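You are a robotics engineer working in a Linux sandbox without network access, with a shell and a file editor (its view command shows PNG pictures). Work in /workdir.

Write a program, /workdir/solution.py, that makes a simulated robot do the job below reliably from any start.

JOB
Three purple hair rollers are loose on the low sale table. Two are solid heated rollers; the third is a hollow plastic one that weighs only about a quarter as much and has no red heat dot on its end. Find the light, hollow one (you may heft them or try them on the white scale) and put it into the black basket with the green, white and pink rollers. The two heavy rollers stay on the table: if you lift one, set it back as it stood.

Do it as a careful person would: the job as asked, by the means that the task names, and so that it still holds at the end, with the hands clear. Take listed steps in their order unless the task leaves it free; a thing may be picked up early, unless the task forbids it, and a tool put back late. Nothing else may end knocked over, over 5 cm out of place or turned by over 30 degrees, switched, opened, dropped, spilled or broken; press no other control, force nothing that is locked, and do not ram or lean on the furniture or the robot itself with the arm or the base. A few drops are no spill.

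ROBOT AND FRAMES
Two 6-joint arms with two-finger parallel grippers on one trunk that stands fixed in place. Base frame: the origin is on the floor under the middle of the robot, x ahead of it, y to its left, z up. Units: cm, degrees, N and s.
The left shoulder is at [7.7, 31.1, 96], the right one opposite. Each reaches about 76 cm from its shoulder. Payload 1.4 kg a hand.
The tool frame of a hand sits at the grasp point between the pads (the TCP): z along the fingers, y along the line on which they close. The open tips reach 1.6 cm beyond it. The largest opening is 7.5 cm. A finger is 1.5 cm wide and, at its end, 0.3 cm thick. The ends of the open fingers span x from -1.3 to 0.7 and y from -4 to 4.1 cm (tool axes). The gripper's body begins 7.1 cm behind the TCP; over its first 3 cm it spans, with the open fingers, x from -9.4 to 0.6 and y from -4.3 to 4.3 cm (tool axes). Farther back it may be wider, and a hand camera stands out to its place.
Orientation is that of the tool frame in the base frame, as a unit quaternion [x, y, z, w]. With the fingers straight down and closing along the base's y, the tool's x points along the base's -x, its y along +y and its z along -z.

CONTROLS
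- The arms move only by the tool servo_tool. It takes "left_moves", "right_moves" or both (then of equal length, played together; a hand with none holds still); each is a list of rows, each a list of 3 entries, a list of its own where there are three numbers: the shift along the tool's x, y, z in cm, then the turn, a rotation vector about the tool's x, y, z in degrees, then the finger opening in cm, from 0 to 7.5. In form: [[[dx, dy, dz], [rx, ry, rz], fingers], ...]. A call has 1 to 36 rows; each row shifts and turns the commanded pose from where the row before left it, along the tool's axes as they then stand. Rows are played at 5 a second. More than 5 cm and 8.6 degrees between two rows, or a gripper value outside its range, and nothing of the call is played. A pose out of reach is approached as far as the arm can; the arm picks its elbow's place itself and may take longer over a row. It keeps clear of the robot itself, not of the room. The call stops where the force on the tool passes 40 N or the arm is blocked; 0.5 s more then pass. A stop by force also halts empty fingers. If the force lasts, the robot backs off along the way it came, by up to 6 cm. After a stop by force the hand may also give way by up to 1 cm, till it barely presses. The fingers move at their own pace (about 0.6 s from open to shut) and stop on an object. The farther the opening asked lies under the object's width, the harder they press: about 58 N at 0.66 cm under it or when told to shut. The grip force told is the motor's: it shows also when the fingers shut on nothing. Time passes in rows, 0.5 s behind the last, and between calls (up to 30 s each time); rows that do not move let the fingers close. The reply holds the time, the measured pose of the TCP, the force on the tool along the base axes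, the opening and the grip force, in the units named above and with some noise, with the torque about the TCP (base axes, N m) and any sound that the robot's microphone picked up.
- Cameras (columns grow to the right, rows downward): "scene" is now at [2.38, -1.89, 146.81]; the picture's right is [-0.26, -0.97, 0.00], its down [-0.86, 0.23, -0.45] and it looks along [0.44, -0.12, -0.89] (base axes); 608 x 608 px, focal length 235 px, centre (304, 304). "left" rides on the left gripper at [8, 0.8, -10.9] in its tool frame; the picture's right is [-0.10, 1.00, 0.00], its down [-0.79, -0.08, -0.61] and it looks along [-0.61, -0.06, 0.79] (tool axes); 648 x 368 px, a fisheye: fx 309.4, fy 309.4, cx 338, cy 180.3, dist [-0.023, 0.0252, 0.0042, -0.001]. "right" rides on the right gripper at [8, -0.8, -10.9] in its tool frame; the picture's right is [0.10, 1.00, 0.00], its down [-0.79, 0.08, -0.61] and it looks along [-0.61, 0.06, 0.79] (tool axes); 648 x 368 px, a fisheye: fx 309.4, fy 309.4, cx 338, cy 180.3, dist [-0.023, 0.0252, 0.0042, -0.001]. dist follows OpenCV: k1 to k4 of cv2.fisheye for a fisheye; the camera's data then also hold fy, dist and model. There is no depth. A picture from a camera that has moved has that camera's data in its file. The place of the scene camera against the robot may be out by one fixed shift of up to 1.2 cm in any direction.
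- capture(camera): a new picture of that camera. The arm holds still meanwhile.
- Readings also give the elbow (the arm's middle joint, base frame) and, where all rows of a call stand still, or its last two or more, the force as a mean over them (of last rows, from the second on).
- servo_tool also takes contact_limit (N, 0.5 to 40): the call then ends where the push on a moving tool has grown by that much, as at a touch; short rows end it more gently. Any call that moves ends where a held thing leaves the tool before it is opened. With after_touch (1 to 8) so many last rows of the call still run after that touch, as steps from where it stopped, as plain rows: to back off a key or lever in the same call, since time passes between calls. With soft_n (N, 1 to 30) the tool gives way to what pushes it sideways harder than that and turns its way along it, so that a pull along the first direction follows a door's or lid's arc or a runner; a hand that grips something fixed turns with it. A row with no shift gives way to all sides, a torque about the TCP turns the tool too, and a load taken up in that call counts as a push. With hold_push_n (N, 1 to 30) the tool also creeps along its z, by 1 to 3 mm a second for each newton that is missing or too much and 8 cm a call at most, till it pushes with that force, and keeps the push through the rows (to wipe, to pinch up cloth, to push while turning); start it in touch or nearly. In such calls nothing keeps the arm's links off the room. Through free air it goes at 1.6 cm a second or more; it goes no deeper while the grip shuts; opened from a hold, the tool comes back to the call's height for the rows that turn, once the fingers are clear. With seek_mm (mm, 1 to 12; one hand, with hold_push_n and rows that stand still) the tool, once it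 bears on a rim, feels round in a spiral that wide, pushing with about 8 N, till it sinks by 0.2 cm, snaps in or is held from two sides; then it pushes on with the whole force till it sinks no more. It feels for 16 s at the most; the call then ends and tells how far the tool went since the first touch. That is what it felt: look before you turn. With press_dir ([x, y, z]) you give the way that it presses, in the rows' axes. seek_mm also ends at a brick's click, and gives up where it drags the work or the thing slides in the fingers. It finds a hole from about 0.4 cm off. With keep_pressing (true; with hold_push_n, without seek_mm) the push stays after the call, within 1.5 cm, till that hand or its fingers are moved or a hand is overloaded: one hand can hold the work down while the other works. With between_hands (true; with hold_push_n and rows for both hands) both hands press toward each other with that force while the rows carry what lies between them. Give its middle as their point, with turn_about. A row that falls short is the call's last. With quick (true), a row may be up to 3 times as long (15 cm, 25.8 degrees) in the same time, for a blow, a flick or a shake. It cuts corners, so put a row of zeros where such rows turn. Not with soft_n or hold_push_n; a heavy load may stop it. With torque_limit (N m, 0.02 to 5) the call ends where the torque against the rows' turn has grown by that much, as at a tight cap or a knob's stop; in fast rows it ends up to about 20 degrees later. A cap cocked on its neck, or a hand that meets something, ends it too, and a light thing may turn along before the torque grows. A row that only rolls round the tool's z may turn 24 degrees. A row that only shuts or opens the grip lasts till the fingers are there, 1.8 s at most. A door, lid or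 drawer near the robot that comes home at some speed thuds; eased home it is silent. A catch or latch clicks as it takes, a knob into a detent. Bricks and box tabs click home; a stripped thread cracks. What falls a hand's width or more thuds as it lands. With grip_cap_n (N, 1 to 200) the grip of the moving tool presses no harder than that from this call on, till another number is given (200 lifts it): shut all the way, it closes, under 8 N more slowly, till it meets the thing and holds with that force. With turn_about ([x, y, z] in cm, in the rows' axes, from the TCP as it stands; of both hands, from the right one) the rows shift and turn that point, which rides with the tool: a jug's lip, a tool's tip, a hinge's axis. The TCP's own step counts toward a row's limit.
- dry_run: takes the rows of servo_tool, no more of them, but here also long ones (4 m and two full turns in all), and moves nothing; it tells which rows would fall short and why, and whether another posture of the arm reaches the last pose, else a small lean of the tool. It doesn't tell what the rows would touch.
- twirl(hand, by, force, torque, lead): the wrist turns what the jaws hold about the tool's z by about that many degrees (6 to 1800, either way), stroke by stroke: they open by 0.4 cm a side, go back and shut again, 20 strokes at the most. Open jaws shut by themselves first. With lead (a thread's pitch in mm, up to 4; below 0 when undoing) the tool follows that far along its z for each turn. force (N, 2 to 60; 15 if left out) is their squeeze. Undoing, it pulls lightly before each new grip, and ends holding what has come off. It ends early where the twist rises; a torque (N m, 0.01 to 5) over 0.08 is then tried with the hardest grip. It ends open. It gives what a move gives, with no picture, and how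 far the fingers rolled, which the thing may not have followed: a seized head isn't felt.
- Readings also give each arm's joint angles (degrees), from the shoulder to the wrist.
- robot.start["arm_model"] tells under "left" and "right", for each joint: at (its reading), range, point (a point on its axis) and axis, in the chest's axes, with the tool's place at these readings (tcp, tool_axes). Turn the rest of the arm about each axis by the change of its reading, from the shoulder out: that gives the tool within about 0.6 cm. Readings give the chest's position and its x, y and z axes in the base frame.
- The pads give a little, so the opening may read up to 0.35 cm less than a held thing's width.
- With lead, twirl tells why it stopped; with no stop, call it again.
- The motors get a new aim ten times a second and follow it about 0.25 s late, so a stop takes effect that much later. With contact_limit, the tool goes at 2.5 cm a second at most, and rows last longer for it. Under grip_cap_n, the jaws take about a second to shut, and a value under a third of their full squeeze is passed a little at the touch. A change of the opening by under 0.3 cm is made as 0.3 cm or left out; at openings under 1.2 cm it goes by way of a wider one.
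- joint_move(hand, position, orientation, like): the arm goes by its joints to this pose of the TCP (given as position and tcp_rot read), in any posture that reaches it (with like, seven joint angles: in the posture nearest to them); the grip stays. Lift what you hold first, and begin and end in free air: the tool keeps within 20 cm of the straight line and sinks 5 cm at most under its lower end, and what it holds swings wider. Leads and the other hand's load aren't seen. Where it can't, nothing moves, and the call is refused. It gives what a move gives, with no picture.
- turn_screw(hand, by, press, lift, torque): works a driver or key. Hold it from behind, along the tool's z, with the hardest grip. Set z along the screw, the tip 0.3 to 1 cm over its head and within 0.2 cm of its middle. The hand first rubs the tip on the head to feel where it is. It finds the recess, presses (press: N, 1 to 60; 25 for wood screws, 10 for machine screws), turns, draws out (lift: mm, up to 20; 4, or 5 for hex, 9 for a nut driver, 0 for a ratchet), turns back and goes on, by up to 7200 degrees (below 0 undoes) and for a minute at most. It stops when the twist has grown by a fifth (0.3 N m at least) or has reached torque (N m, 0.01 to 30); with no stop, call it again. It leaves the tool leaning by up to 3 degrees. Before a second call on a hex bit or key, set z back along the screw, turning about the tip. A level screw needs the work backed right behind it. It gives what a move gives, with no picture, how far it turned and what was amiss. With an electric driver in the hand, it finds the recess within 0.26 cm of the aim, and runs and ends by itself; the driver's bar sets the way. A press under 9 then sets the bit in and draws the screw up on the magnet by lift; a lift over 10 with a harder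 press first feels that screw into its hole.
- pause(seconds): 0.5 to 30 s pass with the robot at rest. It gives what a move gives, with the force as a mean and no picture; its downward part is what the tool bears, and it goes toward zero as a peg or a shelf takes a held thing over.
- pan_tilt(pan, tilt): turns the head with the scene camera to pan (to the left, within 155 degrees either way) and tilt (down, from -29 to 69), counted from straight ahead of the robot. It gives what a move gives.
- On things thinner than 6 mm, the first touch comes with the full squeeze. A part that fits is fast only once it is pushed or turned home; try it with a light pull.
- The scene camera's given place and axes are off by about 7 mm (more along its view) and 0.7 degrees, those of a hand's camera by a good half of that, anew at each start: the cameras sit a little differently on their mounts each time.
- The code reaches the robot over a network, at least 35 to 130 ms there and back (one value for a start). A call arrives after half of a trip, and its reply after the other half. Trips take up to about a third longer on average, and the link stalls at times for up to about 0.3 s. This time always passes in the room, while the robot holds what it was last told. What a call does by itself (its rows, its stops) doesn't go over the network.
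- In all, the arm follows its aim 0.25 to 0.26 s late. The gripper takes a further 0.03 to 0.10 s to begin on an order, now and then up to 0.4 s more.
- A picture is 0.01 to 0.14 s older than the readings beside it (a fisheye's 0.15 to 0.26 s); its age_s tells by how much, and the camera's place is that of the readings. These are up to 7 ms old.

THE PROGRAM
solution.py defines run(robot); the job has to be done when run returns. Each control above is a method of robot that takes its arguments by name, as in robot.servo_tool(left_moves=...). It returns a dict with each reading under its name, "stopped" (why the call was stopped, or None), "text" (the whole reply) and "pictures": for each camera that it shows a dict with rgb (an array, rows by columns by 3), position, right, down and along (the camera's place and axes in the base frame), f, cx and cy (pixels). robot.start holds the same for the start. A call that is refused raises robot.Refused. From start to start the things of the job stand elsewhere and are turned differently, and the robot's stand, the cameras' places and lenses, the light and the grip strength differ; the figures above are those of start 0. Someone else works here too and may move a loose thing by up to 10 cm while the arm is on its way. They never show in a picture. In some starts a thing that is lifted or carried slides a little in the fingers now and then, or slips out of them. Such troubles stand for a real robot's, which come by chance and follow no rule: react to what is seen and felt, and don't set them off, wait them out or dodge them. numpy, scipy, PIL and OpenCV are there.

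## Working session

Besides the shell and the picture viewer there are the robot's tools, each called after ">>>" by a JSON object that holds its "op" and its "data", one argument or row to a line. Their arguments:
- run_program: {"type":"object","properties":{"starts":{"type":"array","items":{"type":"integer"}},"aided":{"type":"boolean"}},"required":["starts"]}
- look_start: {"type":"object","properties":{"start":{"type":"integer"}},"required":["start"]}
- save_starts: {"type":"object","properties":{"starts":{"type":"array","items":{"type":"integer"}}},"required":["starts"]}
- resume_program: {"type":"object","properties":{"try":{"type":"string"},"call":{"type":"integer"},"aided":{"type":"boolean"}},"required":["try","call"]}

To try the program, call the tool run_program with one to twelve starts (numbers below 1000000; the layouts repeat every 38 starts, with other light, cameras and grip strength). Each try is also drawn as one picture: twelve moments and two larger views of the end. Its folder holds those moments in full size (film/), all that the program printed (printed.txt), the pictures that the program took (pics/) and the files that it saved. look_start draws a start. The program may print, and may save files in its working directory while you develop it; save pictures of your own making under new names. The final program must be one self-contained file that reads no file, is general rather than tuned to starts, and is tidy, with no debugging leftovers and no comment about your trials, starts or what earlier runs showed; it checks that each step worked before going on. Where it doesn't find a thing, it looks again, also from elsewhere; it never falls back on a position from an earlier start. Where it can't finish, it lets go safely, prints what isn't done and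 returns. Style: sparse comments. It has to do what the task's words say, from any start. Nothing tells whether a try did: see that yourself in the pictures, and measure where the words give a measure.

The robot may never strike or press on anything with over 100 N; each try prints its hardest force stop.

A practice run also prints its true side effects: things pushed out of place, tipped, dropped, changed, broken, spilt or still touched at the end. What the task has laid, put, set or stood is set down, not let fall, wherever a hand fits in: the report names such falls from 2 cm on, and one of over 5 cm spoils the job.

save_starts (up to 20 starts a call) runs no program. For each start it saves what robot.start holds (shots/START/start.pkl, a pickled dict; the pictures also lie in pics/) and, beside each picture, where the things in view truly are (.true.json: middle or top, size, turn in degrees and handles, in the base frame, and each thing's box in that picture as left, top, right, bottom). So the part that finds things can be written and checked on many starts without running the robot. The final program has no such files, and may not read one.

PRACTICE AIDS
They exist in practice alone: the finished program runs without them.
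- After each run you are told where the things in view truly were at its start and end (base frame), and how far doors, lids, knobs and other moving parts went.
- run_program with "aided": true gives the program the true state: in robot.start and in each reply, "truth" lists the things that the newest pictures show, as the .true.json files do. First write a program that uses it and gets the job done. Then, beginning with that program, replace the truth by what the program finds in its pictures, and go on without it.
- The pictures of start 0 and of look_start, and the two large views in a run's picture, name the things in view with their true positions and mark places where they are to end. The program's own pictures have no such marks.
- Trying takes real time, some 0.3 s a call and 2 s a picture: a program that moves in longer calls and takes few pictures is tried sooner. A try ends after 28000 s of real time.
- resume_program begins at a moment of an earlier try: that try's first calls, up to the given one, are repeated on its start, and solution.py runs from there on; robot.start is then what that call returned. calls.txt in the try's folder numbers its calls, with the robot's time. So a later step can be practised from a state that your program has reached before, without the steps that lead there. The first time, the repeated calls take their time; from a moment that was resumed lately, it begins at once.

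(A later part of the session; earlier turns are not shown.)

```bash
cd /workdir; wc -l dev/main.py; sed -n 1,460p dev/main.py
```

```text
1148 dev/main.py
"""Put the hollow purple hair roller, the one without a red dot, into the black basket.

The cameras track the rollers, the basket and the hands' pose errors together. Grips and
paths are chosen for clearance; when no single grip serves both the pick and the basket,
the roller is stood on a free part of the table and taken again from there.
Units: cm, degrees, N.
"""
from collections import namedtuple

import cv2
import numpy as np
from scipy.ndimage import gaussian_filter1d, map_coordinates
from scipy.spatial.transform import Rotation

Shape = namedtuple("Shape", "flange barrel half")
Thing = namedtuple("Thing", "name colour shape centre axis")
Plan = namedtuple("Plan", "cost hand grip pose opening spot")

UP = np.array([0.0, 0.0, 1.0])
SIDE = {"left": 1, "right": -1}
TABLE = 70.0
HOLLOW = Shape(2.1, 1.9, 3.2)
HEATED = Shape(1.9, 1.5, 3.0)
ROLLERS = {"hollow": HOLLOW, "heated1": HEATED, "heated2": HEATED}

BASKET_HALF = np.array([13.65, 10.15])
BASKET_TAPER = 0.215
BASKET_WALL = 0.8
BASKET_FLOOR = TABLE + 0.3
RIM = TABLE + 10.0
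STOCK = [(colour, along, across)
         for colour, along in (("green", -7.95), ("white", -2.65), ("pink", 7.95))
         for across in (-3.5, 3.5)]
FREE_ROW = 2.65

UPPER_ARM, FOREARM, FOREARM_BEND, WRIST_LINK = 26.4, 25.22, np.radians(13.78), 7.4
WRIST_TO_TCP = np.array([4.45, 0.0, 16.6])
OPEN = 7.5
RELEASE = 5.8
GRIP_FORCE = 20.0
GRIP_DEPTH = 1.7
UNREACHABLE = 50.0


class Retry(Exception):
    """A step went wrong in a way that a new look and a new plan may mend."""


class GiveUp(Exception):
    """The job cannot be finished."""


# Geometry

def dot(a, b):
    return (a * b).sum(-1)


def unit(v):
    return v / np.maximum(np.linalg.norm(v, axis=-1, keepdims=True), 1e-9)


def vector(*parts):
    return np.stack(np.broadcast_arrays(*parts), -1).astype(float)


def level(angle):
    return vector(np.cos(np.radians(angle)), np.sin(np.radians(angle)), 0)


def bearing(v):
    return np.degrees(np.arctan2(v[..., 1], v[..., 0]))


def turn(rotvec):
    rotvec = np.array(rotvec, float)
    matrices = Rotation.from_rotvec(rotvec.reshape(-1, 3), degrees=True).as_matrix()
    return matrices.reshape(rotvec.shape + (3,))


def turn_between(a, b):
    return Rotation.from_matrix(a.swapaxes(-1, -2) @ b).as_rotvec(degrees=True)


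def apply(matrix, v):
    return (matrix @ v[..., None])[..., 0]


def corrected(p, rot, error):
    return p + apply(rot, error[..., :3]), rot @ turn(error[..., 3:])


def tool_axes(heading, tilt):
    """Fingers leaning from straight down toward `heading`, closing level."""
    heading, tilt = np.broadcast_arrays(heading, np.radians(tilt))
    z = level(heading) * np.sin(tilt)[..., None] - UP * np.cos(tilt)[..., None]
    y = level(heading + 90)
    return np.stack([np.cross(y, z), y, z], -1)


def raised(p, rot, lift, slant=0.0):
    """A pose higher up and `slant` times as far back, leaning more to stay in reach."""
    back = rot[..., 2] * [1, 1, 0]
    return p + lift * (UP - slant * back), rot @ turn([0, -0.55 * lift * (1 - slant), 0])


def corner_distance(a, b):
    return np.hypot(np.maximum(a, 0), np.maximum(b, 0)) + np.minimum(np.maximum(a, b), 0)


def disc(radius):
    return cv2.getStructuringElement(cv2.MORPH_ELLIPSE, (2 * radius + 1, 2 * radius + 1))


def minimise(cost, low, high, rows=1, tries=40, start=None):
    """Independent random searches, one per row; `cost` takes rows x tries x parameters."""
    rng = np.random.default_rng(0)
    low, high = np.array(low, float), np.array(high, float)
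    index = np.arange(rows)
    x = rng.uniform(low, high, (rows, tries, low.shape[-1]))
    if start is not None:
        x[:, 0] = start
    for spread in (0.25, 0.12, 0.06, 0.03, 0.015, 0):
        costs = cost(x)
        best = x[index, costs.argmin(1)]
        x = np.clip(best[:, None] + spread * (high - low) * rng.normal(size=x.shape), low, high)
        x[:, 0] = best
    return best, costs.min(1)


# The arms

def arm_base(hand):
    return np.array([6.0, 30.0 * SIDE[hand], 96.0])


def joints_for(hand, p, rot):
    """Joint angles (radians; swing, three pitches, yaw, roll) and the reach left over."""
    wrist = p - rot @ WRIST_TO_TCP - arm_base(hand)
    out, across = level(bearing(wrist)), level(bearing(wrist) + 90)
    x, z = rot[..., 0], rot[..., 2]
    pitch = np.arctan2(dot(z, out), z[..., 2]) % (2 * np.pi)
    ahead = dot(wrist, out) - 2 - WRIST_LINK * np.sin(pitch)
    above = wrist[..., 2] - WRIST_LINK * np.cos(pitch)
    span = np.hypot(ahead, above)
    bend = np.arccos(np.clip((span ** 2 - UPPER_ARM ** 2 - FOREARM ** 2)
                             / (2 * UPPER_ARM * FOREARM), -1, 1))
    shoulder = np.arctan2(ahead, above) - np.arctan2(FOREARM * np.sin(bend),
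                                                     UPPER_ARM + FOREARM * np.cos(bend))
    elbow = bend + FOREARM_BEND
    x0 = out * np.cos(pitch)[..., None] - UP * np.sin(pitch)[..., None]
    joints = vector(np.radians(bearing(wrist)), shoulder, elbow, pitch - shoulder - elbow,
                    np.arcsin(np.clip(dot(z, across), -1, 1)),
                    np.arctan2(dot(x, np.cross(z, x0)), dot(x, x0)))
    return joints, UPPER_ARM + FOREARM - span


def links_for(hand, joints):
    """Shoulder, elbow and wrist points, and the tool's pose."""
    swing, shoulder, elbow, pitch, yaw, roll = np.moveaxis(joints[..., None], -2, 0)
    out, across = level(np.degrees(swing[..., 0])), level(np.degrees(swing[..., 0]) + 90)

    def link(angle):
        return out * np.sin(angle) + UP * np.cos(angle)

    last = shoulder + elbow + pitch
    points = np.cumsum([arm_base(hand) + 2 * out, UPPER_ARM * link(shoulder),
                        FOREARM * link(shoulder + elbow - FOREARM_BEND),
                        WRIST_LINK * link(last)], 0)
    z = link(last) * np.cos(yaw) + across * np.sin(yaw)
    x0 = link(last + np.pi / 2)
    x = x0 * np.cos(roll) + np.cross(z, x0) * np.sin(roll)
    rot = np.stack([x, np.cross(z, x), z], -1)
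    return points, points[-1] + rot @ WRIST_TO_TCP, rot


def reach_margin(hand, p, rot):
    """Room to the nearest limit of the arm, in cm or in tens of degrees."""
    joints, slack = joints_for(hand, p, rot)
    low, high = np.array([[-110, -30, 2, -88, -88, -118], [110, 118, 175, 88, 88, 118]])
    joints = np.degrees(joints)
    return np.minimum(slack, np.minimum(joints - low, high - joints).min(-1) / 10)


def finger_points(opening, sign):
    points = []
    for z, back, thick in ((1.5, -0.6, 0.3), (0.4, -1.4, 0.6), (-0.8, -2.4, 1.0), (-2, -3.6, 1.5),
                           (-3.3, -5.3, 2.2), (-4.8, -9.3, 3.3), (-6.4, -9.3, 3.3)):
        for x in np.linspace(back, 0.7, int((0.7 - back) / 2.2) + 2):
            layers = (0, 1) if z > -3 else (0, 0.5, 1) if x > 0 else (1,)
            points += [(x, sign * (opening / 2 + k * thick), z, 0) for k in layers]
    return np.array(points)


def hand_parts(hand, opening):
    """The hand as convex groups of balls (x, y, z, radius) in the tool frame."""
    y = 0.8 * SIDE[hand]
    return [finger_points(opening, 1), finger_points(opening, -1),
            np.array([(x, y, -7.6, 1) for x in (-8.4, -4.4, -0.4) for y in (-3.6, -1.2, 1.2, 3.6)]),
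            np.array([(-4.45, 0, z, 3) for z in (-10.5, -14, -18)]),
            np.array([(x, y, -12.1, 0.5) for x in np.arange(-1, 7.5, 1.2)] + [(8.7, y, -11.9, 1.5)])]


def held_pose(grip):
    """Centre and axis, in the tool frame, of a roller held as (x, y, z, tilt, skew)."""
    tilt = np.radians(grip[..., 3])
    return grip[..., :3], unit(vector(-np.sin(tilt), np.radians(grip[..., 4]), -np.cos(tilt)))


def upright_grip(tilt, depth):
    below = HOLLOW.half - depth
    return vector(below * np.sin(np.radians(tilt)), 0, below * np.cos(np.radians(tilt)), tilt, 0)


def roller_points(grip):
    centre, axis = held_pose(grip)
    a = unit(np.cross([0, 1, 0], axis))
    angle = np.radians(np.arange(0, 360, 30))[:, None]
    ring = HOLLOW.flange * (np.cos(angle) * a + np.sin(angle) * np.cross(axis, a))
    points = np.vstack([centre + k * HOLLOW.half * axis + ring for k in (-1, -0.35, 0.35, 1)])
    return np.c_[points, np.zeros(len(points))]


# Pictures

def sample(image, uv, order=0):
    return map_coordinates(image, [uv[..., 1], uv[..., 0]], order=order, output=np.float32)


class View:
    """One picture, its colour classes, and its camera fixed in a frame (p, rot)."""

    def __init__(self, camera, picture, frame):
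        self.camera, self.picture, self.frame = camera, picture, frame
        self.mount = frame[1].T @ (picture["position"] - frame[0])
        self.mount_axes = frame[1].T @ self.axes_of(picture)
        rgb = picture["rgb"].astype(np.float32) / 255
        top = rgb.max(2)
        grey = rgb[(top > 0.35) & (top < 0.98) & (np.ptp(rgb, axis=2) < 0.25 * top)]
        if len(grey) > 1000:
            rgb /= np.median(grey / grey.mean(1, keepdims=True), 0)
        self.rgb = cv2.GaussianBlur(rgb, (0, 0), 0.6)
        hue, sat, val = cv2.split(cv2.cvtColor(self.rgb, cv2.COLOR_RGB2HSV))
        masks = {"purple": (hue > 245) & (hue < 296) & (sat > 0.22) & (val > 0.1),
                 "green": (hue > 125) & (hue < 170) & (sat > 0.25) & (val > 0.55),
                 "pink": (hue > 296) & (hue < 345) & (sat > 0.15) & (val > 0.65),
                 "white": (sat < 0.12) & (val > 0.68),
                 "bright": val > 0.33}
        self.masks = {name: mask.astype(np.float32) for name, mask in masks.items()}
        self.light = self.rgb.mean(2)
        self.purple = (self.rgb[..., 0] + self.rgb[..., 2]) / 2 - self.rgb[..., 1]
        self.clear = np.zeros(hue.shape, np.float32)
        self.clear[3:-3, 3:-3] = 1

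    @staticmethod
    def axes_of(picture):
        axes = np.array([picture["right"], picture["down"], picture["along"]], float).T
        return Rotation.from_matrix(axes).as_matrix()

    def eye(self, error):
        p, rot = corrected(*self.frame, error)
        return p + rot @ self.mount, rot @ self.mount_axes

    def project(self, points, eye):
        """Pixels of points (..., n, 3) for an eye, or for one eye per leading index."""
        c = (points - eye[0][..., None, :]) @ eye[1]
        pic = self.picture
        if "dist" in pic:
            r = np.hypot(c[..., 0], c[..., 1]) + 1e-9
            angle = np.arctan2(r, c[..., 2])
            scale = angle * np.polyval([*pic["dist"][::-1], 1], np.minimum(angle, 1.4) ** 2) / r
        else:
            scale = 1 / np.maximum(c[..., 2], 1.0)
        return (c[..., :2] * scale[..., None] * [pic["f"], pic.get("fy", pic["f"])]
                + [pic["cx"] - 0.5, pic["cy"] - 0.5])

    def blanked(self, groups, eye, margin):
        """The clear mask without what these convex groups of balls cover."""
        covered = np.zeros(self.clear.shape, np.uint8)
        spokes = np.vstack([np.eye(3), -np.eye(3)])
        for balls in groups:
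            points = (balls[:, None, :3] + balls[:, None, 3:] * spokes).reshape(-1, 3)
            uv = np.clip(self.project(points, eye), -5000, 5000).astype(np.int32)
            cv2.fillConvexPoly(covered, cv2.convexHull(uv), 1)
        return self.clear * (cv2.dilate(covered, disc(margin)) == 0)


def probes(thing, eye):
    """Points that should, and points that should not, show a thing's colour."""
    radius, barrel, half = thing.shape
    centre, axis = thing.centre[..., None, :], thing.axis[..., None, :]
    if thing.colour != "purple":
        ring = level(np.arange(0, 360, 60))
        top = centre + half * axis
        return top + np.vstack([[0, 0, 0], 0.7 * radius * ring]), top + (radius + 0.6) * ring
    to_eye = eye[0][..., None, :] - centre
    axis = axis * np.sign(dot(to_eye, axis))[..., None]
    side = unit(np.cross(axis, to_eye))
    near = np.cross(side, axis)
    inner = [(s * half, 0.75 * t * barrel, 0) for s in (-0.9, -0.3, 0.3, 0.9) for t in (-1, 0, 1)]
    inner += [(s * (half - 0.25), 0.35 * t * radius, -0.7 * s * radius)
              for s in (-1, 1) for t in (-1, 1)]
    outer = [(s * half, t * (radius + 0.5), 0) for s in (-0.8, 0, 0.8) for t in (-1, 1)]
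    outer += [(s * (half + 0.4), 0.3 * t * radius, -s * (radius + 0.4))
              for s in (-1, 1) for t in (-1, 1)]
    return [centre + k[:, :1] * axis + k[:, 1:2] * side + k[:, 2:] * near
            for k in (np.array(inner), np.array(outer))]


def overlap(view, thing, eye, clear):
    """About 1 where the picture shows the thing, -1 where it shows bare table."""
    inner, outer = (view.project(points, eye) for points in probes(thing, eye))
    mask = view.masks[thing.colour]
    hit = sample(mask, inner, 1)
    miss = (1 - hit) * (sample(view.masks["bright"], inner) if thing.colour == "purple" else 0.5)
    spill = sample(mask, outer, 1) * sample(clear, outer)
    return ((hit - miss) * sample(clear, inner)).mean(-1) - 0.7 * spill.mean(-1)


def outline(thing, eye):
    """Points and tangents of a purple roller's silhouette, or of another's top edge."""
    radius, barrel, half = thing.shape
    centre, axis = thing.centre, thing.axis
    height = (eye - centre) @ axis
    near = unit(eye - centre - height * axis)
    side = np.cross(axis, near)
    distance = max((eye - centre) @ near, 1e-3)
    angle = np.radians(np.arange(7.5, 360, 15))[:, None]
    ring = np.cos(angle) * near + np.sin(angle) * side
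    if thing.colour != "purple":
        return centre + half * axis + radius * ring, np.cross(axis, ring)
    points, tangents = [], []
    facing = np.cos(angle[:, 0]) - radius / distance
    for end in (1, -1):
        arc = ring[facing < -0.2 if end * height > half else facing > 0.2]
        points.append(centre + end * half * axis + radius * arc)
        tangents.append(np.cross(axis, arc))
    if distance > radius:
        cos = barrel / distance
        for sign in (1, -1):
            line = (centre + barrel * (cos * near + sign * np.sqrt(1 - cos ** 2) * side)
                    + np.linspace(-1, 1, 9)[:, None] * (half - 0.8) * axis)
            for end in (half - 0.2, 0.2 - half):
                rays = line - eye
                crossing = eye + rays * ((end - height) / (rays @ axis + 1e-9))[:, None]
                line = line[np.linalg.norm(crossing - centre - end * axis, axis=1) > radius]
            points.append(line)
            tangents.append(np.tile(axis, (len(line), 1)))
    return np.vstack(points), np.vstack(tangents)


def find_edges(view, colour, uv, normals, span):
    """Where a colour ends along each outward normal, and whether it clearly does."""
    steps = np.arange(-span - 3, span + 3.1, 0.5)
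    lines = uv[:, None] + steps[:, None] * normals[:, None]
    profile = sample(view.purple if colour == "purple" else view.light, lines, 1)
    inside, clear = sample(view.masks[colour], lines), sample(view.clear, lines)
    drop = -2 * gaussian_filter1d(profile, 1.5, axis=1, order=1)
    k = np.arange(6, len(steps) - 6)
    strength = drop[:, k] * inside[:, k - 5] * (1 - inside[:, k + 5]) * clear[:, k - 5] * clear[:, k + 5]
    i, j = np.arange(len(uv)), k[strength.argmax(1)]
    before, peak, after = drop[i, j - 1], drop[i, j], drop[i, j + 1]
    shift = np.clip(0.5 * (before - after) / np.minimum(before - 2 * peak + after, -1e-9), -1, 1)
    return (uv + (steps[j] + 0.5 * shift)[:, None] * normals,
            strength.max(1) > (0.015 if colour == "purple" else 0.03))


# What is where

class World:
    """A joint estimate of the cameras' pose errors, the basket, the rollers and the grip."""

    SIZES = {"scene": 6, "left": 6, "right": 6, "basket": 3, "grip": 5, **dict.fromkeys(ROLLERS, 3)}

    def __init__(self):
        ends = np.cumsum(list(self.SIZES.values()))
        self.at = {name: slice(end - size, end) for (name, size), end in zip(self.SIZES.items(), ends)}
        self.x = np.zeros(ends[-1])
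        self.cov = np.eye(ends[-1])
        self.reset("scene", 0, [0.8] * 3 + [0.6] * 3)
        for hand in SIDE:
            self.reset(hand, 0, [0.5] * 3 + [3] * 3)
        self.known = set()
        self.lying = set()
        self.holder = None
        self.table = None
        self.rng = np.random.default_rng(0)

    def __getitem__(self, name):
        return self.x[self.at[name]].copy()

    def reset(self, name, value, spread):
        block = self.at[name]
        self.x[block] = value
        self.cov[block] = self.cov[:, block] = 0
        self.loosen(name, spread)

    def loosen(self, name, spread):
        self.cov[self.at[name], self.at[name]] += np.diag(np.square(spread))

    def variants(self, name, values):
        x = np.tile(self.x, (len(values), 1))
        x[:, self.at[name]] = values
        return x

    def in_basket_frame(self, along, across, basket=None):
        basket = self["basket"] if basket is None else basket
        along, across = np.asarray(along)[..., None], np.asarray(across)[..., None]
        return basket * [1, 1, 0] + along * level(basket[..., 2]) + across * level(basket[..., 2] + 90)

    def outside_basket(self, points):
        """Level distance to the basket's outer wall, negative within."""
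        basket = self["basket"]
        offset = points - basket * [1, 1, 0]
        inset = BASKET_TAPER * np.clip(RIM - points[..., 2], 0, RIM - TABLE)
        return corner_distance(abs(offset @ level(basket[2])) - BASKET_HALF[0] + inset,
                               abs(offset @ level(basket[2] + 90)) - BASKET_HALF[1] + inset)

    def ground(self, points):
        return np.where(self.outside_basket(points * [1, 1, 0]) < 0, BASKET_FLOOR, TABLE)

    def parts(self, name, x=None, view=None, lying=None):
        """The rollers that one block of the state stands for."""
        x = self.x if x is None else x
        value = x[..., self.at[name]]
        up = UP + 0 * value[..., :1]
        if name == "basket":
            return [Thing(name, colour, HOLLOW, self.in_basket_frame(along, across, value)
                          + (BASKET_FLOOR + HOLLOW.half) * UP, up) for colour, along, across in STOCK]
        if name == "grip":
            p, rot = corrected(*view.frame, x[..., self.at[view.camera]])
            centre, axis = held_pose(value)
            return [Thing(name, "purple", HOLLOW, p + apply(rot, centre), apply(rot, axis))]
        shape = ROLLERS[name]
        lying = name in self.lying if lying is None else lying
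        height = self.ground(value) + (shape.flange if lying else shape.half)
        return [Thing(name, "purple", shape, vector(value[..., 0], value[..., 1], height),
                      level(value[..., 2]) if lying else up)]

    def roller(self):
        return self.parts("hollow")[0]

    def distance(self, points, without=(), table=True):
        """From points to the nearest obstacle."""
        wall = abs(self.outside_basket(points) + BASKET_WALL / 2) - BASKET_WALL / 2
        nearest = corner_distance(wall, points[..., 2] - RIM)
        if table:
            nearest = np.minimum(nearest, points[..., 2] - TABLE)
        for name in self.known.difference(without):
            for thing in self.parts(name):
                offset = points - thing.centre
                along = offset @ thing.axis
                radial = np.sqrt(np.maximum(np.einsum("...i,...i", offset, offset) - along ** 2, 0))
                nearest = np.minimum(nearest, corner_distance(radial - thing.shape.flange,
                                                              abs(along) - thing.shape.half))
        return nearest

    def in_sight(self, view, thing, points, eye):
        steps = np.arange(0.7, 22, 0.7)[:, None]
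        rays = points[:, None] + steps * unit(eye[0] - points)[:, None]
```

```bash
cd /workdir; sed -n 460,1000p dev/main.py
```

```text
        rays = points[:, None] + steps * unit(eye[0] - points)[:, None]
        before_eye = steps[:, 0] < np.linalg.norm(eye[0] - points, axis=1)[:, None]
        blocked = (self.distance(rays, (thing.name,), table=False) < 0.1) & before_eye
        seen = ~blocked.any(1) & (sample(view.clear, view.project(points, eye)) > 0)
        if thing.colour != "purple":
            seen &= unit(eye[0] - points)[:, 2] > 0.25
        return seen

    def names_for(self, view):
        return sorted(self.known) + ["grip"] * (self.holder == view.camera)

    def presence(self, view, name):
        """The share of a thing that should be in sight, and the share of that which shows."""
        eye = view.eye(self[view.camera])
        seen, hits = [], []
        for thing in self.parts(name, view=view):
            points = probes(thing, eye)[0]
            seen.append(self.in_sight(view, thing, points, eye))
            hits.append(sample(view.masks[thing.colour], view.project(points, eye)))
        seen, hits = np.concatenate(seen), np.concatenate(hits)
        return seen.mean(), hits[seen].mean() if seen.any() else 0.0

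    def clear_of_others(self, view, name):
        """The clear mask without the other purple rollers that are where they should be."""
        eye = view.eye(self[view.camera])
        others = [self.parts(other, view=view)[0] for other in self.names_for(view)
                  if other not in (name, "basket")]
        groups = [outline(thing, eye[0])[0] for thing in others
                  if overlap(view, thing, eye, view.clear) > 0.15]
        return view.blanked([np.c_[g, np.zeros(len(g))] for g in groups], eye, 1)

    def score(self, view, name, values, clear, lying=None):
        eye = view.eye(self[view.camera])
        things = self.parts(name, self.variants(name, values), view, lying)
        return np.mean([overlap(view, thing, eye, clear) for thing in things], 0)

    def search(self, view, name, values, steps, clear, lying=None):
        """The best of the values for one block, polished within the given steps."""
        for scale in (0.6, 0.3, 0):
            scores = self.score(view, name, values, clear, lying)
            best = values[scores.argmax()]
            values = best + scale * np.array(steps) * self.rng.normal(size=(200, len(best)))
            values[0] = best
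        return best, scores.max()

    @staticmethod
    def grid(centre, radius, step, angles=(0,)):
        line = np.arange(-radius, radius + 0.01, step)
        cells = np.stack(np.meshgrid(line, line, angles), -1).reshape(-1, 3)
        return cells[np.hypot(cells[:, 0], cells[:, 1]) <= radius] + centre * [1, 1, 0]

    def find_basket(self, view):
        eye = view.eye(self[view.camera])
        cells = self.grid(np.array([45.0, 0, 0]), 95, 1.2)
        tops = Thing("basket", "green", HOLLOW, cells + (BASKET_FLOOR + HOLLOW.half) * UP, UP + 0 * cells)
        greens = cells[overlap(view, tops, eye, view.clear) > 0.4]
        if not len(greens):
            return False
        yaws = np.arange(0, 360, 6)
        values = np.vstack([(greens[:, None] - along * level(yaws) - across * level(yaws + 90)
                             + yaws[:, None] * UP).reshape(-1, 3) for _, along, across in STOCK[:2]])
        best, score = self.search(view, "basket", values, [1, 1, 5], view.clear)
        if score < 0.5:
            return False
        self.reset("basket", best, [2, 2, 8])
        self.known.add("basket")
        return True

    def find_roller(self, view, name, centre, radius, better_than=0.45, may_lie=False):
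        clear = self.clear_of_others(view, name)
        results = []
        for lying in (False, True) if may_lie else (name in self.lying,):
            values = self.grid(centre, radius, 1.0, np.arange(0, 180, 20) if lying else (0,))
            free = self.distance(values * [1, 1, 0] + (TABLE + 2) * UP, (name,), table=False) > 1
            best, score = self.search(view, name, values[free], [1, 1, 15 * lying], clear, lying)
            results.append((score - 0.05 * (lying and may_lie), lying, best))
        score, lying, best = max(results, key=lambda result: result[0])
        if score < better_than:
            return False
        self.reset(name, best, [2, 2, 20])
        self.known.add(name)
        self.lying = self.lying - {name} | ({name} if lying else set())
        return True

    def dot_contrast(self, view, name):
        """How much redder the middle of a roller's top is than the rest; None if unseen."""
        eye = view.eye(self[view.camera])
        thing = self.parts(name)[0]
        top = thing.centre + thing.shape.half * UP
        ring = level(np.arange(0, 360, 30))
        points = top + np.vstack([[0, 0, 0], 0.35 * ring, 0.7 * ring, 1.4 * ring])
        if (name in self.lying or unit(eye[0] - top)[2] < 0.3
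                or not self.in_sight(view, thing, points[:25], eye).all()):
            return None
        uv = view.project(points, eye)
        red, blue = sample(view.rgb[..., 0], uv, 1), sample(view.rgb[..., 2], uv, 1)
        redness = (red - blue) / (red + blue + 1e-3)
        return np.sort(redness[:25])[-2] - np.median(redness[25:])

    def identify(self, view):
        """Find the three purple rollers and name the one without a dot."""
        self.known -= set(ROLLERS)
        for name in [*ROLLERS, *ROLLERS]:
            if not self.find_roller(view, name, self["basket"], 48, 0.35):
                self.known -= set(ROLLERS)
                return False
        contrasts = [self.dot_contrast(view, name) for name in ROLLERS]
        if None in contrasts or sum(c > DOT_CONTRAST for c in contrasts) != 2:
            self.known -= set(ROLLERS)
            return False
        places = [self[name] for name in ROLLERS]
        for name, k in zip(ROLLERS, np.argsort(contrasts)):
            self.reset(name, places[k], [2, 2, 20])
        for name in ROLLERS:
            self.find_roller(view, name, self[name], 2, 0)
        return True

    def align(self, view):
        """A rough camera error, from where the colours lie in the picture."""
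        block = self.at[view.camera]
        root = np.linalg.cholesky(self.cov[block, block])
        best = np.zeros(6)
        for scale in (1.3, 0.5, 0.25):
            draws = best + scale * self.rng.normal(size=(500, 6))
            draws[0] = best
            errors = self[view.camera] + draws @ root.T
            eyes = view.eye(errors)
            fit = sum(overlap(view, thing, eyes, view.clear)
                      for name in self.known for thing in self.parts(name))
            best = draws[(fit - 0.02 * dot(draws, draws)).argmax()]
        return self[view.camera] + root @ best

    def follow(self, view):
        """Catch up with things that have been moved or have slid; returns those lost."""
        lost = set()
        for name in self.names_for(view):
            value = self[name]
            clear = view.clear if name == "basket" else self.clear_of_others(view, name)
            bar = max(self.score(view, name, value[None], clear)[0] + 0.2, 0.4)
            seen, shown = self.presence(view, name)
            if bar > 1 or seen < 0.3:
                continue
            if name in ROLLERS:
                found = self.find_roller(view, name, value, 12, bar)
            else:
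                if name == "basket":
                    values, steps = self.grid(value, 11, 1.2, value[2] + np.arange(-24, 25, 6)), [1, 1, 5]
                else:
                    steps = np.array([0.6, 0.15, 0.6, 10, 2])
                    values = value + 1.5 * steps * self.rng.normal(size=(1500, 5))
                best, score = self.search(view, name, values, steps, clear)
                found = score > bar
                if found:
                    self.reset(name, best, 2 * np.array(steps))
            if not found and shown < 0.4:
                lost.add(name)
        return lost

    def refine(self, view, names, start):
        """Fit the outlines of the named things to the picture's edges."""
        block = self.at[view.camera]
        prior, prior_info = self.x.copy(), np.linalg.inv(self.cov)
        self.x[block] = start
        info = prior_info
        noise = 1.0 if view.camera == "scene" else 2.0
        for span in (4, 3, 2, 2) if view.camera == "scene" else (12, 8, 5, 3, 3):
            marks = self.edge_marks(view, names, span)
            if not marks:
                break
            for _ in range(2):
                nudged = self.x + np.vstack([np.zeros(len(prior)), 0.01 * np.eye(len(prior))])
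                eyes = view.eye(nudged[:, block])
                things = {name: self.parts(name, nudged, view) for name in names}
                misfit = []
                for name, k, along, radial, normals, edges in marks:
                    thing = things[name][k]
                    points = thing.centre[:, None] + along * thing.axis[:, None] + radial
                    misfit.append(dot(view.project(points, eyes) - edges, normals))
                misfit = np.hstack(misfit)
                slope = (misfit[1:] - misfit[0]) / 0.01
                weight = 1 / (1 + (3 * misfit[0] / span) ** 2) / noise ** 2
                info = prior_info + (slope * weight) @ slope.T
                self.x -= np.linalg.solve(info, slope @ (weight * misfit[0]) + prior_info @ (self.x - prior))
        self.cov = np.linalg.inv(info)

    def edge_marks(self, view, names, span):
        eye = view.eye(self[view.camera])
        marks = []
        for name in names:
            for k, thing in enumerate(self.parts(name, view=view)):
                points, tangents = outline(thing, eye[0])
                uv = view.project(points, eye)
                normals = unit(view.project(points + 0.05 * tangents, eye) - uv)[:, ::-1] * [1, -1]
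                normals *= np.sign(dot(normals, uv - uv.mean(0)))[:, None]
                edges, good = find_edges(view, thing.colour, uv, normals, span)
                good &= self.in_sight(view, thing, points, eye)
                if good.sum() >= 6:
                    offset = points[good] - thing.centre
                    along = (offset @ thing.axis)[:, None]
                    marks.append((name, k, along, offset - along * thing.axis, normals[good], edges[good]))
        return marks

    def update(self, view):
        """Take in a picture; returns the names of things that it should show but does not."""
        for name in self.known:
            self.loosen(name, [0.1, 0.1, 0.3])
        self.loosen("grip", [0.2, 0.05, 0.2, 3, 1])
        block = self.at[view.camera]
        expected, rough = self[view.camera], self.align(view)
        self.x[block] = rough
        lost = self.follow(view)
        self.x[block] = expected
        self.refine(view, [name for name in self.names_for(view) if name not in lost], rough)
        return lost

    def map_table(self, view):
        """Spots on the table top, each with its distance from anything that is not."""
        line = np.arange(-55, 55, 0.5)
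        cells = np.stack(np.meshgrid(line, line, [0]), -1)[:, :, 0] + self["basket"] * [1, 1, 0]
        uv = view.project(cells + TABLE * UP, view.eye(self["scene"]))
        red, green, blue = (sample(view.rgb[..., k], uv, 1) + 0.02 for k in range(3))
        yellow = cv2.GaussianBlur(np.log((red + green) / 2 / blue), (0, 0), 1)
        plain = (sample(view.clear * view.masks["bright"], uv) > 0) & (abs(yellow) < 0.25)

        corners = self.in_basket_frame(*(np.array([[1, 1, -1, -1], [1, -1, 1, -1]]) * (BASKET_HALF[:, None] - 4)))
        feet = np.vstack([corners] + [self[name] for name in ROLLERS])
        between = np.zeros(yellow.shape, np.uint8)
        cv2.fillConvexPoly(between, cv2.convexHull(np.int32(2 * (feet - cells[0, 0])[:, :2])), 1)
        between = cv2.dilate(between, disc(3))
        top = between.copy()
        bare = plain & (between > 0) & (self.outside_basket(cells + RIM * UP) > 1)
        far = plain & (cv2.dilate(between, disc(40)) == 0)
        if bare.any() and far.any():
            wood, floor = np.percentile(yellow[bare], 65), np.median(yellow[far])
            if wood - floor > 0.02:
                like = plain & (yellow > wood - 0.4 * (wood - floor)) & (yellow < wood + 0.05)
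                like = cv2.morphologyEx(np.uint8(like), cv2.MORPH_OPEN, disc(4))
                _, labels = cv2.connectedComponents(like | between)
                top = np.uint8(labels == labels[between > 0][0])
                top = cv2.morphologyEx(top, cv2.MORPH_CLOSE, disc(8))
        inset = cv2.distanceTransform(top, cv2.DIST_L2, 5)[::5, ::5] / 2
        self.table = cells[::5, ::5][inset > 4], inset[inset > 4]


DOT_CONTRAST = 0.06


# Planning

def risk(clearance):
    return 2 * np.exp(-np.maximum(clearance, -1) / 0.7) + 5 * np.maximum(-1 - clearance, 0)


class Planner:
    """Rates and chooses true tool poses."""

    def __init__(self, world):
        self.world = world

    def commanded(self, hand, p, rot):
        error = self.world[hand]
        rot = rot @ turn(-error[3:])
        return p - rot @ error[:3], rot

    def clearance(self, balls, p, rot, without=(), table=True):
        points = p[..., None, :] + balls[:, :3] @ rot.swapaxes(-1, -2)
        gaps = points[..., 2] - RIM - balls[:, 3]
        low = gaps < 3
        gaps[low] = (self.world.distance(points[low], without, table)
                     - np.broadcast_to(balls[:, 3], low.shape)[low])
        return gaps.min(-1)

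    def station_cost(self, hand, p, rot, opening, slant):
        """Cost of working at tool poses and of the last stretch down to them."""
        path = [raised(p, rot, lift, slant) for lift in (0, 2, 5)]
        margin = np.min([reach_margin(hand, *self.commanded(hand, *pose)) for pose in path], 0)
        cost = UNREACHABLE - margin
        ok = margin > 0.25
        balls = np.vstack(hand_parts(hand, opening))
        gap = np.min([self.clearance(balls, q[ok], r[ok], ("hollow",)) for q, r in path], 0)
        swing = np.degrees(abs(joints_for(hand, p[ok], rot[ok])[0][:, 5]))
        cost[ok] = (np.minimum(risk(gap), 20) + 0.6 * np.exp(-margin[ok] / 0.5)
                    + 0.1 * (swing / 90) ** 2)
        return cost

    @staticmethod
    def pose_for(centre, heading, grip):
        rot = tool_axes(heading, grip[..., 3])
        return centre - apply(rot, grip[..., :3]), rot

    def headings(self, hand, point):
        radial = bearing(point - arm_base(hand))
        return radial - 115, radial + 115

    def picks(self, hand, centres, grips, opening, headings=None):
        """For each row of standing places and grips: the best heading and its cost."""
        centres, grips = centres.reshape(-1, 1, 3), grips.reshape(-1, 1, 5)
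        low, high = headings or self.headings(hand, centres.mean((0, 1)))

        def cost(x):
            return self.station_cost(hand, *self.pose_for(centres, x[..., 0], grips), opening, 1.0)

        best, costs = minimise(cost, [low], [high], max(len(centres), len(grips)), 14)
        return best[:, 0], costs + risk((opening - 2 * HOLLOW.flange) / 2 + 0.6)

    def put_cost(self, hand, feet, heading, drop, grips):
        centres = feet + (self.world.ground(feet) + HOLLOW.half + drop)[..., None] * UP
        cost = self.station_cost(hand, *self.pose_for(centres, heading, grips), RELEASE, 0.0)
        room = self.world.distance(feet + (TABLE + 2) * UP, ("hollow",), table=False) - HOLLOW.flange
        return cost + 0.7 * risk(room) + 0.4 * drop + 0.2 * drop ** 2, centres

    def basket_puts(self, hand, grips, tries=40):
        """For each grip: the best (along, across, heading, drop) in the free row and its cost."""
        grips = grips.reshape(-1, 1, 5)
        low, high = self.headings(hand, self.world["basket"])

        def cost(x):
            feet = self.world.in_basket_frame(x[..., 0], x[..., 1])
            return self.put_cost(hand, feet, x[..., 2], np.maximum(x[..., 3], 0), grips)[0]

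        return minimise(cost, [FREE_ROW - 1.5, -5, low, -0.7], [FREE_ROW + 1.5, 5, high, 1.2],
                        len(grips), tries)

    def table_puts(self, hand, spots, grip):
        low, high = self.headings(hand, spots.mean(0))

        def cost(x):
            return self.put_cost(hand, spots[:, None], x[..., 0], np.zeros(x.shape[:2]), grip)[0]

        best, costs = minimise(cost, [low], [high], len(spots), 14)
        return best[:, 0], costs

    def plan(self, relay_cost):
        """The next pick, with the table spot to carry to, or None for the basket."""
        roller = self.world.roller()
        tilts, depths = (a.ravel() for a in np.meshgrid(np.arange(-4, 73, 3.0), [GRIP_DEPTH, 1.1, 0.5]))
        grips = upright_grip(tilts, depths)
        grip_cost = 0.3 * (GRIP_DEPTH - depths) ** 2 + 0.002 * abs(tilts)
        picks, puts, plans = {}, {}, []
        for hand in SIDE:
            picks[hand] = []
            options = [(*self.picks(hand, roller.centre, grips, opening), opening)
                       for opening in (OPEN, RELEASE)]
            for k, grip in enumerate(grips):
                headings, costs, opening = min(options, key=lambda option: option[1][k])
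                picks[hand].append(Plan(costs[k] + grip_cost[k], hand, grip,
                                        self.pose_for(roller.centre, headings[k], grip), opening, None))
            puts[hand] = self.basket_puts(hand, grips)[1]
            plans += [pick._replace(cost=pick.cost + put) for pick, put in zip(picks[hand], puts[hand])]

        spots, inset = self.world.table
        free = self.world.distance(spots + (TABLE + 2) * UP, ("hollow",), table=False) > 4
        free &= self.world.outside_basket(spots + RIM * UP) > 3
        spots, inset = spots[free], inset[free]
        if len(spots):
            taker = min(SIDE, key=lambda hand: (puts[hand] + grip_cost).min())
            final = puts[taker] + grip_cost
            centres = spots + (TABLE + HOLLOW.half) * UP
            onward = np.min([self.picks(taker, centres, grips[k], OPEN)[1] + final[k]
                             for k in np.argsort(final)[:3]], 0)
            onward += (relay_cost + 1.5 * np.exp(-inset / 3)
                       + 0.004 * np.linalg.norm(centres - roller.centre, axis=1))
            for hand in SIDE:
                for pick in sorted(picks[hand], key=lambda option: option.cost)[:2]:
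                    total = pick.cost + self.table_puts(hand, spots, pick.grip)[1] + onward
                    plans.append(pick._replace(cost=total.min(), spot=spots[total.argmin()]))
        return min(plans, key=lambda plan: plan.cost)

    def sweep(self, hand, start, end):
        """Poses from one to another: straight where the arm can, else by its joints."""
        twist = turn_between(start[1], end[1])
        count = int(max(np.linalg.norm(end[0] - start[0]) / 0.7, np.linalg.norm(twist) / 1.5)) + 2
        share = np.linspace(0, 1, count)[:, None]
        p, rot = start[0] + share * (end[0] - start[0]), start[1] @ turn(share * twist)
        margin = reach_margin(hand, *self.commanded(hand, p, rot))
        if margin.min() < min(margin[0], margin[-1], 0.3) - 0.1:
            first, last = (joints_for(hand, *self.commanded(hand, *pose))[0] for pose in (start, end))
            p, rot = corrected(*links_for(hand, first + share * (last - first))[1:], self.world[hand])
        return p, rot

    def within_reach(self, hand, p, rot):
        inward = unit(arm_base(hand) - (p - rot @ WRIST_TO_TCP)) * [1, 1, 0]
        for _ in range(40):
            if reach_margin(hand, *self.commanded(hand, p, rot)) > 0.2:
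                break
            p = p + 0.4 * inward
        return p, rot

    def route(self, hand, start, end, opening):
        """Waypoints to a pose, by the lowest way that keeps clear of things."""
        balls = np.vstack(hand_parts(hand, opening))
        if self.world.holder == hand:
            balls = np.vstack([balls, roller_points(self.world["grip"])])

        def gaps(waypoints):
            legs = [self.sweep(hand, a, b) for a, b in zip([start] + waypoints, waypoints)]
            return np.concatenate([self.clearance(balls, *leg) for leg in legs])

        def aloft(pose, height):
            if height <= pose[0][2]:
                return []
            return [self.within_reach(hand, *raised(*pose, lift))
                    for lift in np.arange(height - pose[0][2], 0, -5)[::-1]]

        ends = min(self.clearance(balls, *start), self.clearance(balls, *end))
        rated = []
        for height in (0, *np.arange(TABLE + 8, TABLE + 27, 2)):
            rise, fall = aloft(start, height), aloft(end, height)[::-1]
            waypoints = rise + fall + [end]
            cruise = self.clearance(balls, *self.sweep(hand, (rise or [start])[-1], (fall + [end])[0]))
            worst = min(gaps(waypoints).min() - min(ends, 1.5) + 0.3, cruise.min() - 2)
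            if worst >= 0:
                return waypoints
            rated.append((worst, waypoints))
        return max(rated, key=lambda option: option[0])[1]


# Doing it

class Job:
    def __init__(self, robot):
        self.robot = robot
        self.readings = dict(robot.start)
        self.world = World()
        self.planner = Planner(self.world)
        self.fingers = {hand: OPEN for hand in SIDE}
        self.last_seen_from = {}
        self.toward = self.readings["head pan, tilt"][0]
        self.mounts = {}
        for hand in SIDE:
            view = View(hand, robot.start["pictures"][hand], self.reading(hand))
            self.mounts[hand] = view.mount, view.mount_axes

    def reading(self, hand):
        return (np.array(self.readings[hand + "_position"], float),
                Rotation.from_quat(self.readings[hand + "_tcp_rot"]).as_matrix())

    def pose(self, hand):
        return corrected(*self.reading(hand), self.world[hand])

    def opening(self, hand):
        return self.readings[hand + "_opening"]

    def servo(self, hand, rows, **options):
        for k in range(0, len(rows), 36):
            reply = self.robot.servo_tool(**{hand + "_moves": rows[k:k + 36]}, **options)
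            self.readings.update(reply)
            if self.world.holder == hand and self.opening(hand) < 2.5:
                self.world.holder = None
                raise Retry("the roller slipped out of the fingers")
            if reply["stopped"]:
                raise Retry("the move was stopped: " + str(reply["stopped"]))

    def move(self, hand, waypoints, step=2.5):
        """Through true tool poses, at about `step` cm a row."""
        legs = [self.planner.sweep(hand, a, b) for a, b in zip([self.pose(hand)] + waypoints, waypoints)]
        p, rot = self.planner.commanded(hand, *(np.concatenate(part) for part in zip(*legs)))
        effort = np.maximum(np.linalg.norm(np.diff(p, axis=0), axis=1) / step,
                            np.linalg.norm(turn_between(rot[:-1], rot[1:]), axis=1) / (2 * step))
        effort = np.r_[0, np.cumsum(effort + 1e-6)]
        share = np.linspace(0, 1, int(1.3 * effort[-1]) + 2)
        share -= 0.5 * np.sin(2 * np.pi * share) / (2 * np.pi)
        index = np.interp(share * effort[-1], effort, np.arange(len(p)))
        k = np.minimum(index.astype(int), len(p) - 2)
        part = (index - k)[:, None]
        p, rot = p[k] + part * (p[k + 1] - p[k]), rot[k] @ turn(part * turn_between(rot[k], rot[k + 1]))
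        shifts = apply(rot[:-1].swapaxes(1, 2), np.diff(p, axis=0))
        rows = [[shift.tolist(), twist.tolist(), self.fingers[hand]]
                for shift, twist in zip(shifts, turn_between(rot[:-1], rot[1:]))]
        self.servo(hand, rows + [[[0, 0, 0], [0, 0, 0], self.fingers[hand]]])

    def settle(self, hand, pose, tolerance=0.2):
        """Go to a nearby pose and make up for what the soft joints leave undone."""
        for _ in range(4):
            p, rot = self.pose(hand)
            if (np.linalg.norm(pose[0] - p) < tolerance
                    and np.linalg.norm(turn_between(rot, pose[1])) < 1.5):
                break
            self.move(hand, [pose], 0.8)

    def travel(self, hand, pose):
        self.move(hand, self.planner.route(hand, self.pose(hand), pose, self.opening(hand)),
                  1.8 if self.world.holder == hand else 2.5)

    def set_fingers(self, hand, opening):
        self.fingers[hand] = float(opening)
        self.servo(hand, [[[0, 0, 0], [0, 0, 0], float(opening)]] * 2, grip_cap_n=GRIP_FORCE)

    def view(self, camera):
        picture = self.robot.capture(camera=camera)["pictures"][camera]
        groups = []
        if camera == "scene":
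            view = View(camera, picture, (np.array(picture["position"]), View.axes_of(picture)))
            for hand in SIDE:
                p, rot = self.pose(hand)
                parts = hand_parts(hand, self.opening(hand))
                if self.world.holder == hand:
                    parts.append(roller_points(self.world["grip"]))
                groups += [np.c_[p + part[:, :3] @ rot.T, part[:, 3] + 0.5] for part in parts]
                links = np.c_[links_for(hand, joints_for(hand, *self.reading(hand))[0])[0], [5, 6, 6, 8]]
                groups += [links[k:k + 2] for k in range(3)]
            view.clear = view.blanked(groups, view.eye(self.world[camera]), 2)
            return view
        mount, mount_axes = self.mounts[camera]
        rot = View.axes_of(picture) @ mount_axes.T
        p = picture["position"] - rot @ mount
        view = View(camera, picture, (p, rot))
        groups = [np.c_[p + part[:, :3] @ rot.T, part[:, 3]]
                  for part in hand_parts(camera, self.opening(camera))[:3]]
        view.clear = view.blanked(groups, view.eye(np.zeros(6)), 8)
        last_p, last_rot = self.last_seen_from.get(camera, (p, rot))
        change = np.linalg.norm(p - last_p) + 0.5 * np.linalg.norm(turn_between(last_rot, rot))
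        self.world.loosen(camera, [0.1 + 0.008 * change] * 3 + [0.2 + 0.025 * change] * 3)
        self.last_seen_from[camera] = p, rot
        return view

    def look(self, camera):
        view = self.view(camera)
        lost = self.world.update(view)
        if "grip" in lost:
            self.world.holder = None
            raise Retry("the roller is no longer in the fingers")
        if lost:
            raise Retry("not where it was: " + ", ".join(sorted(lost)))
        return view

    def park(self, hand):
        """Beside the head camera's line of sight to the table, the hand camera facing it."""
        base, sign = arm_base(hand), SIDE[hand]
        aside = sign * base @ level(self.toward + 90)
        swing = self.toward + sign * np.degrees(np.arcsin(np.clip((31 - aside) / 28, -1, 0.7)))
        p = base + 26 * level(swing) + 4 * UP
        pose = p, tool_axes(bearing(70 * level(self.toward) - p), 15)
        if np.linalg.norm(self.pose(hand)[0] - p) < 2.5:
            return
        if "basket" in self.world.known:
            self.travel(hand, pose)
        else:
            self.move(hand, [pose])

    def survey(self):
```

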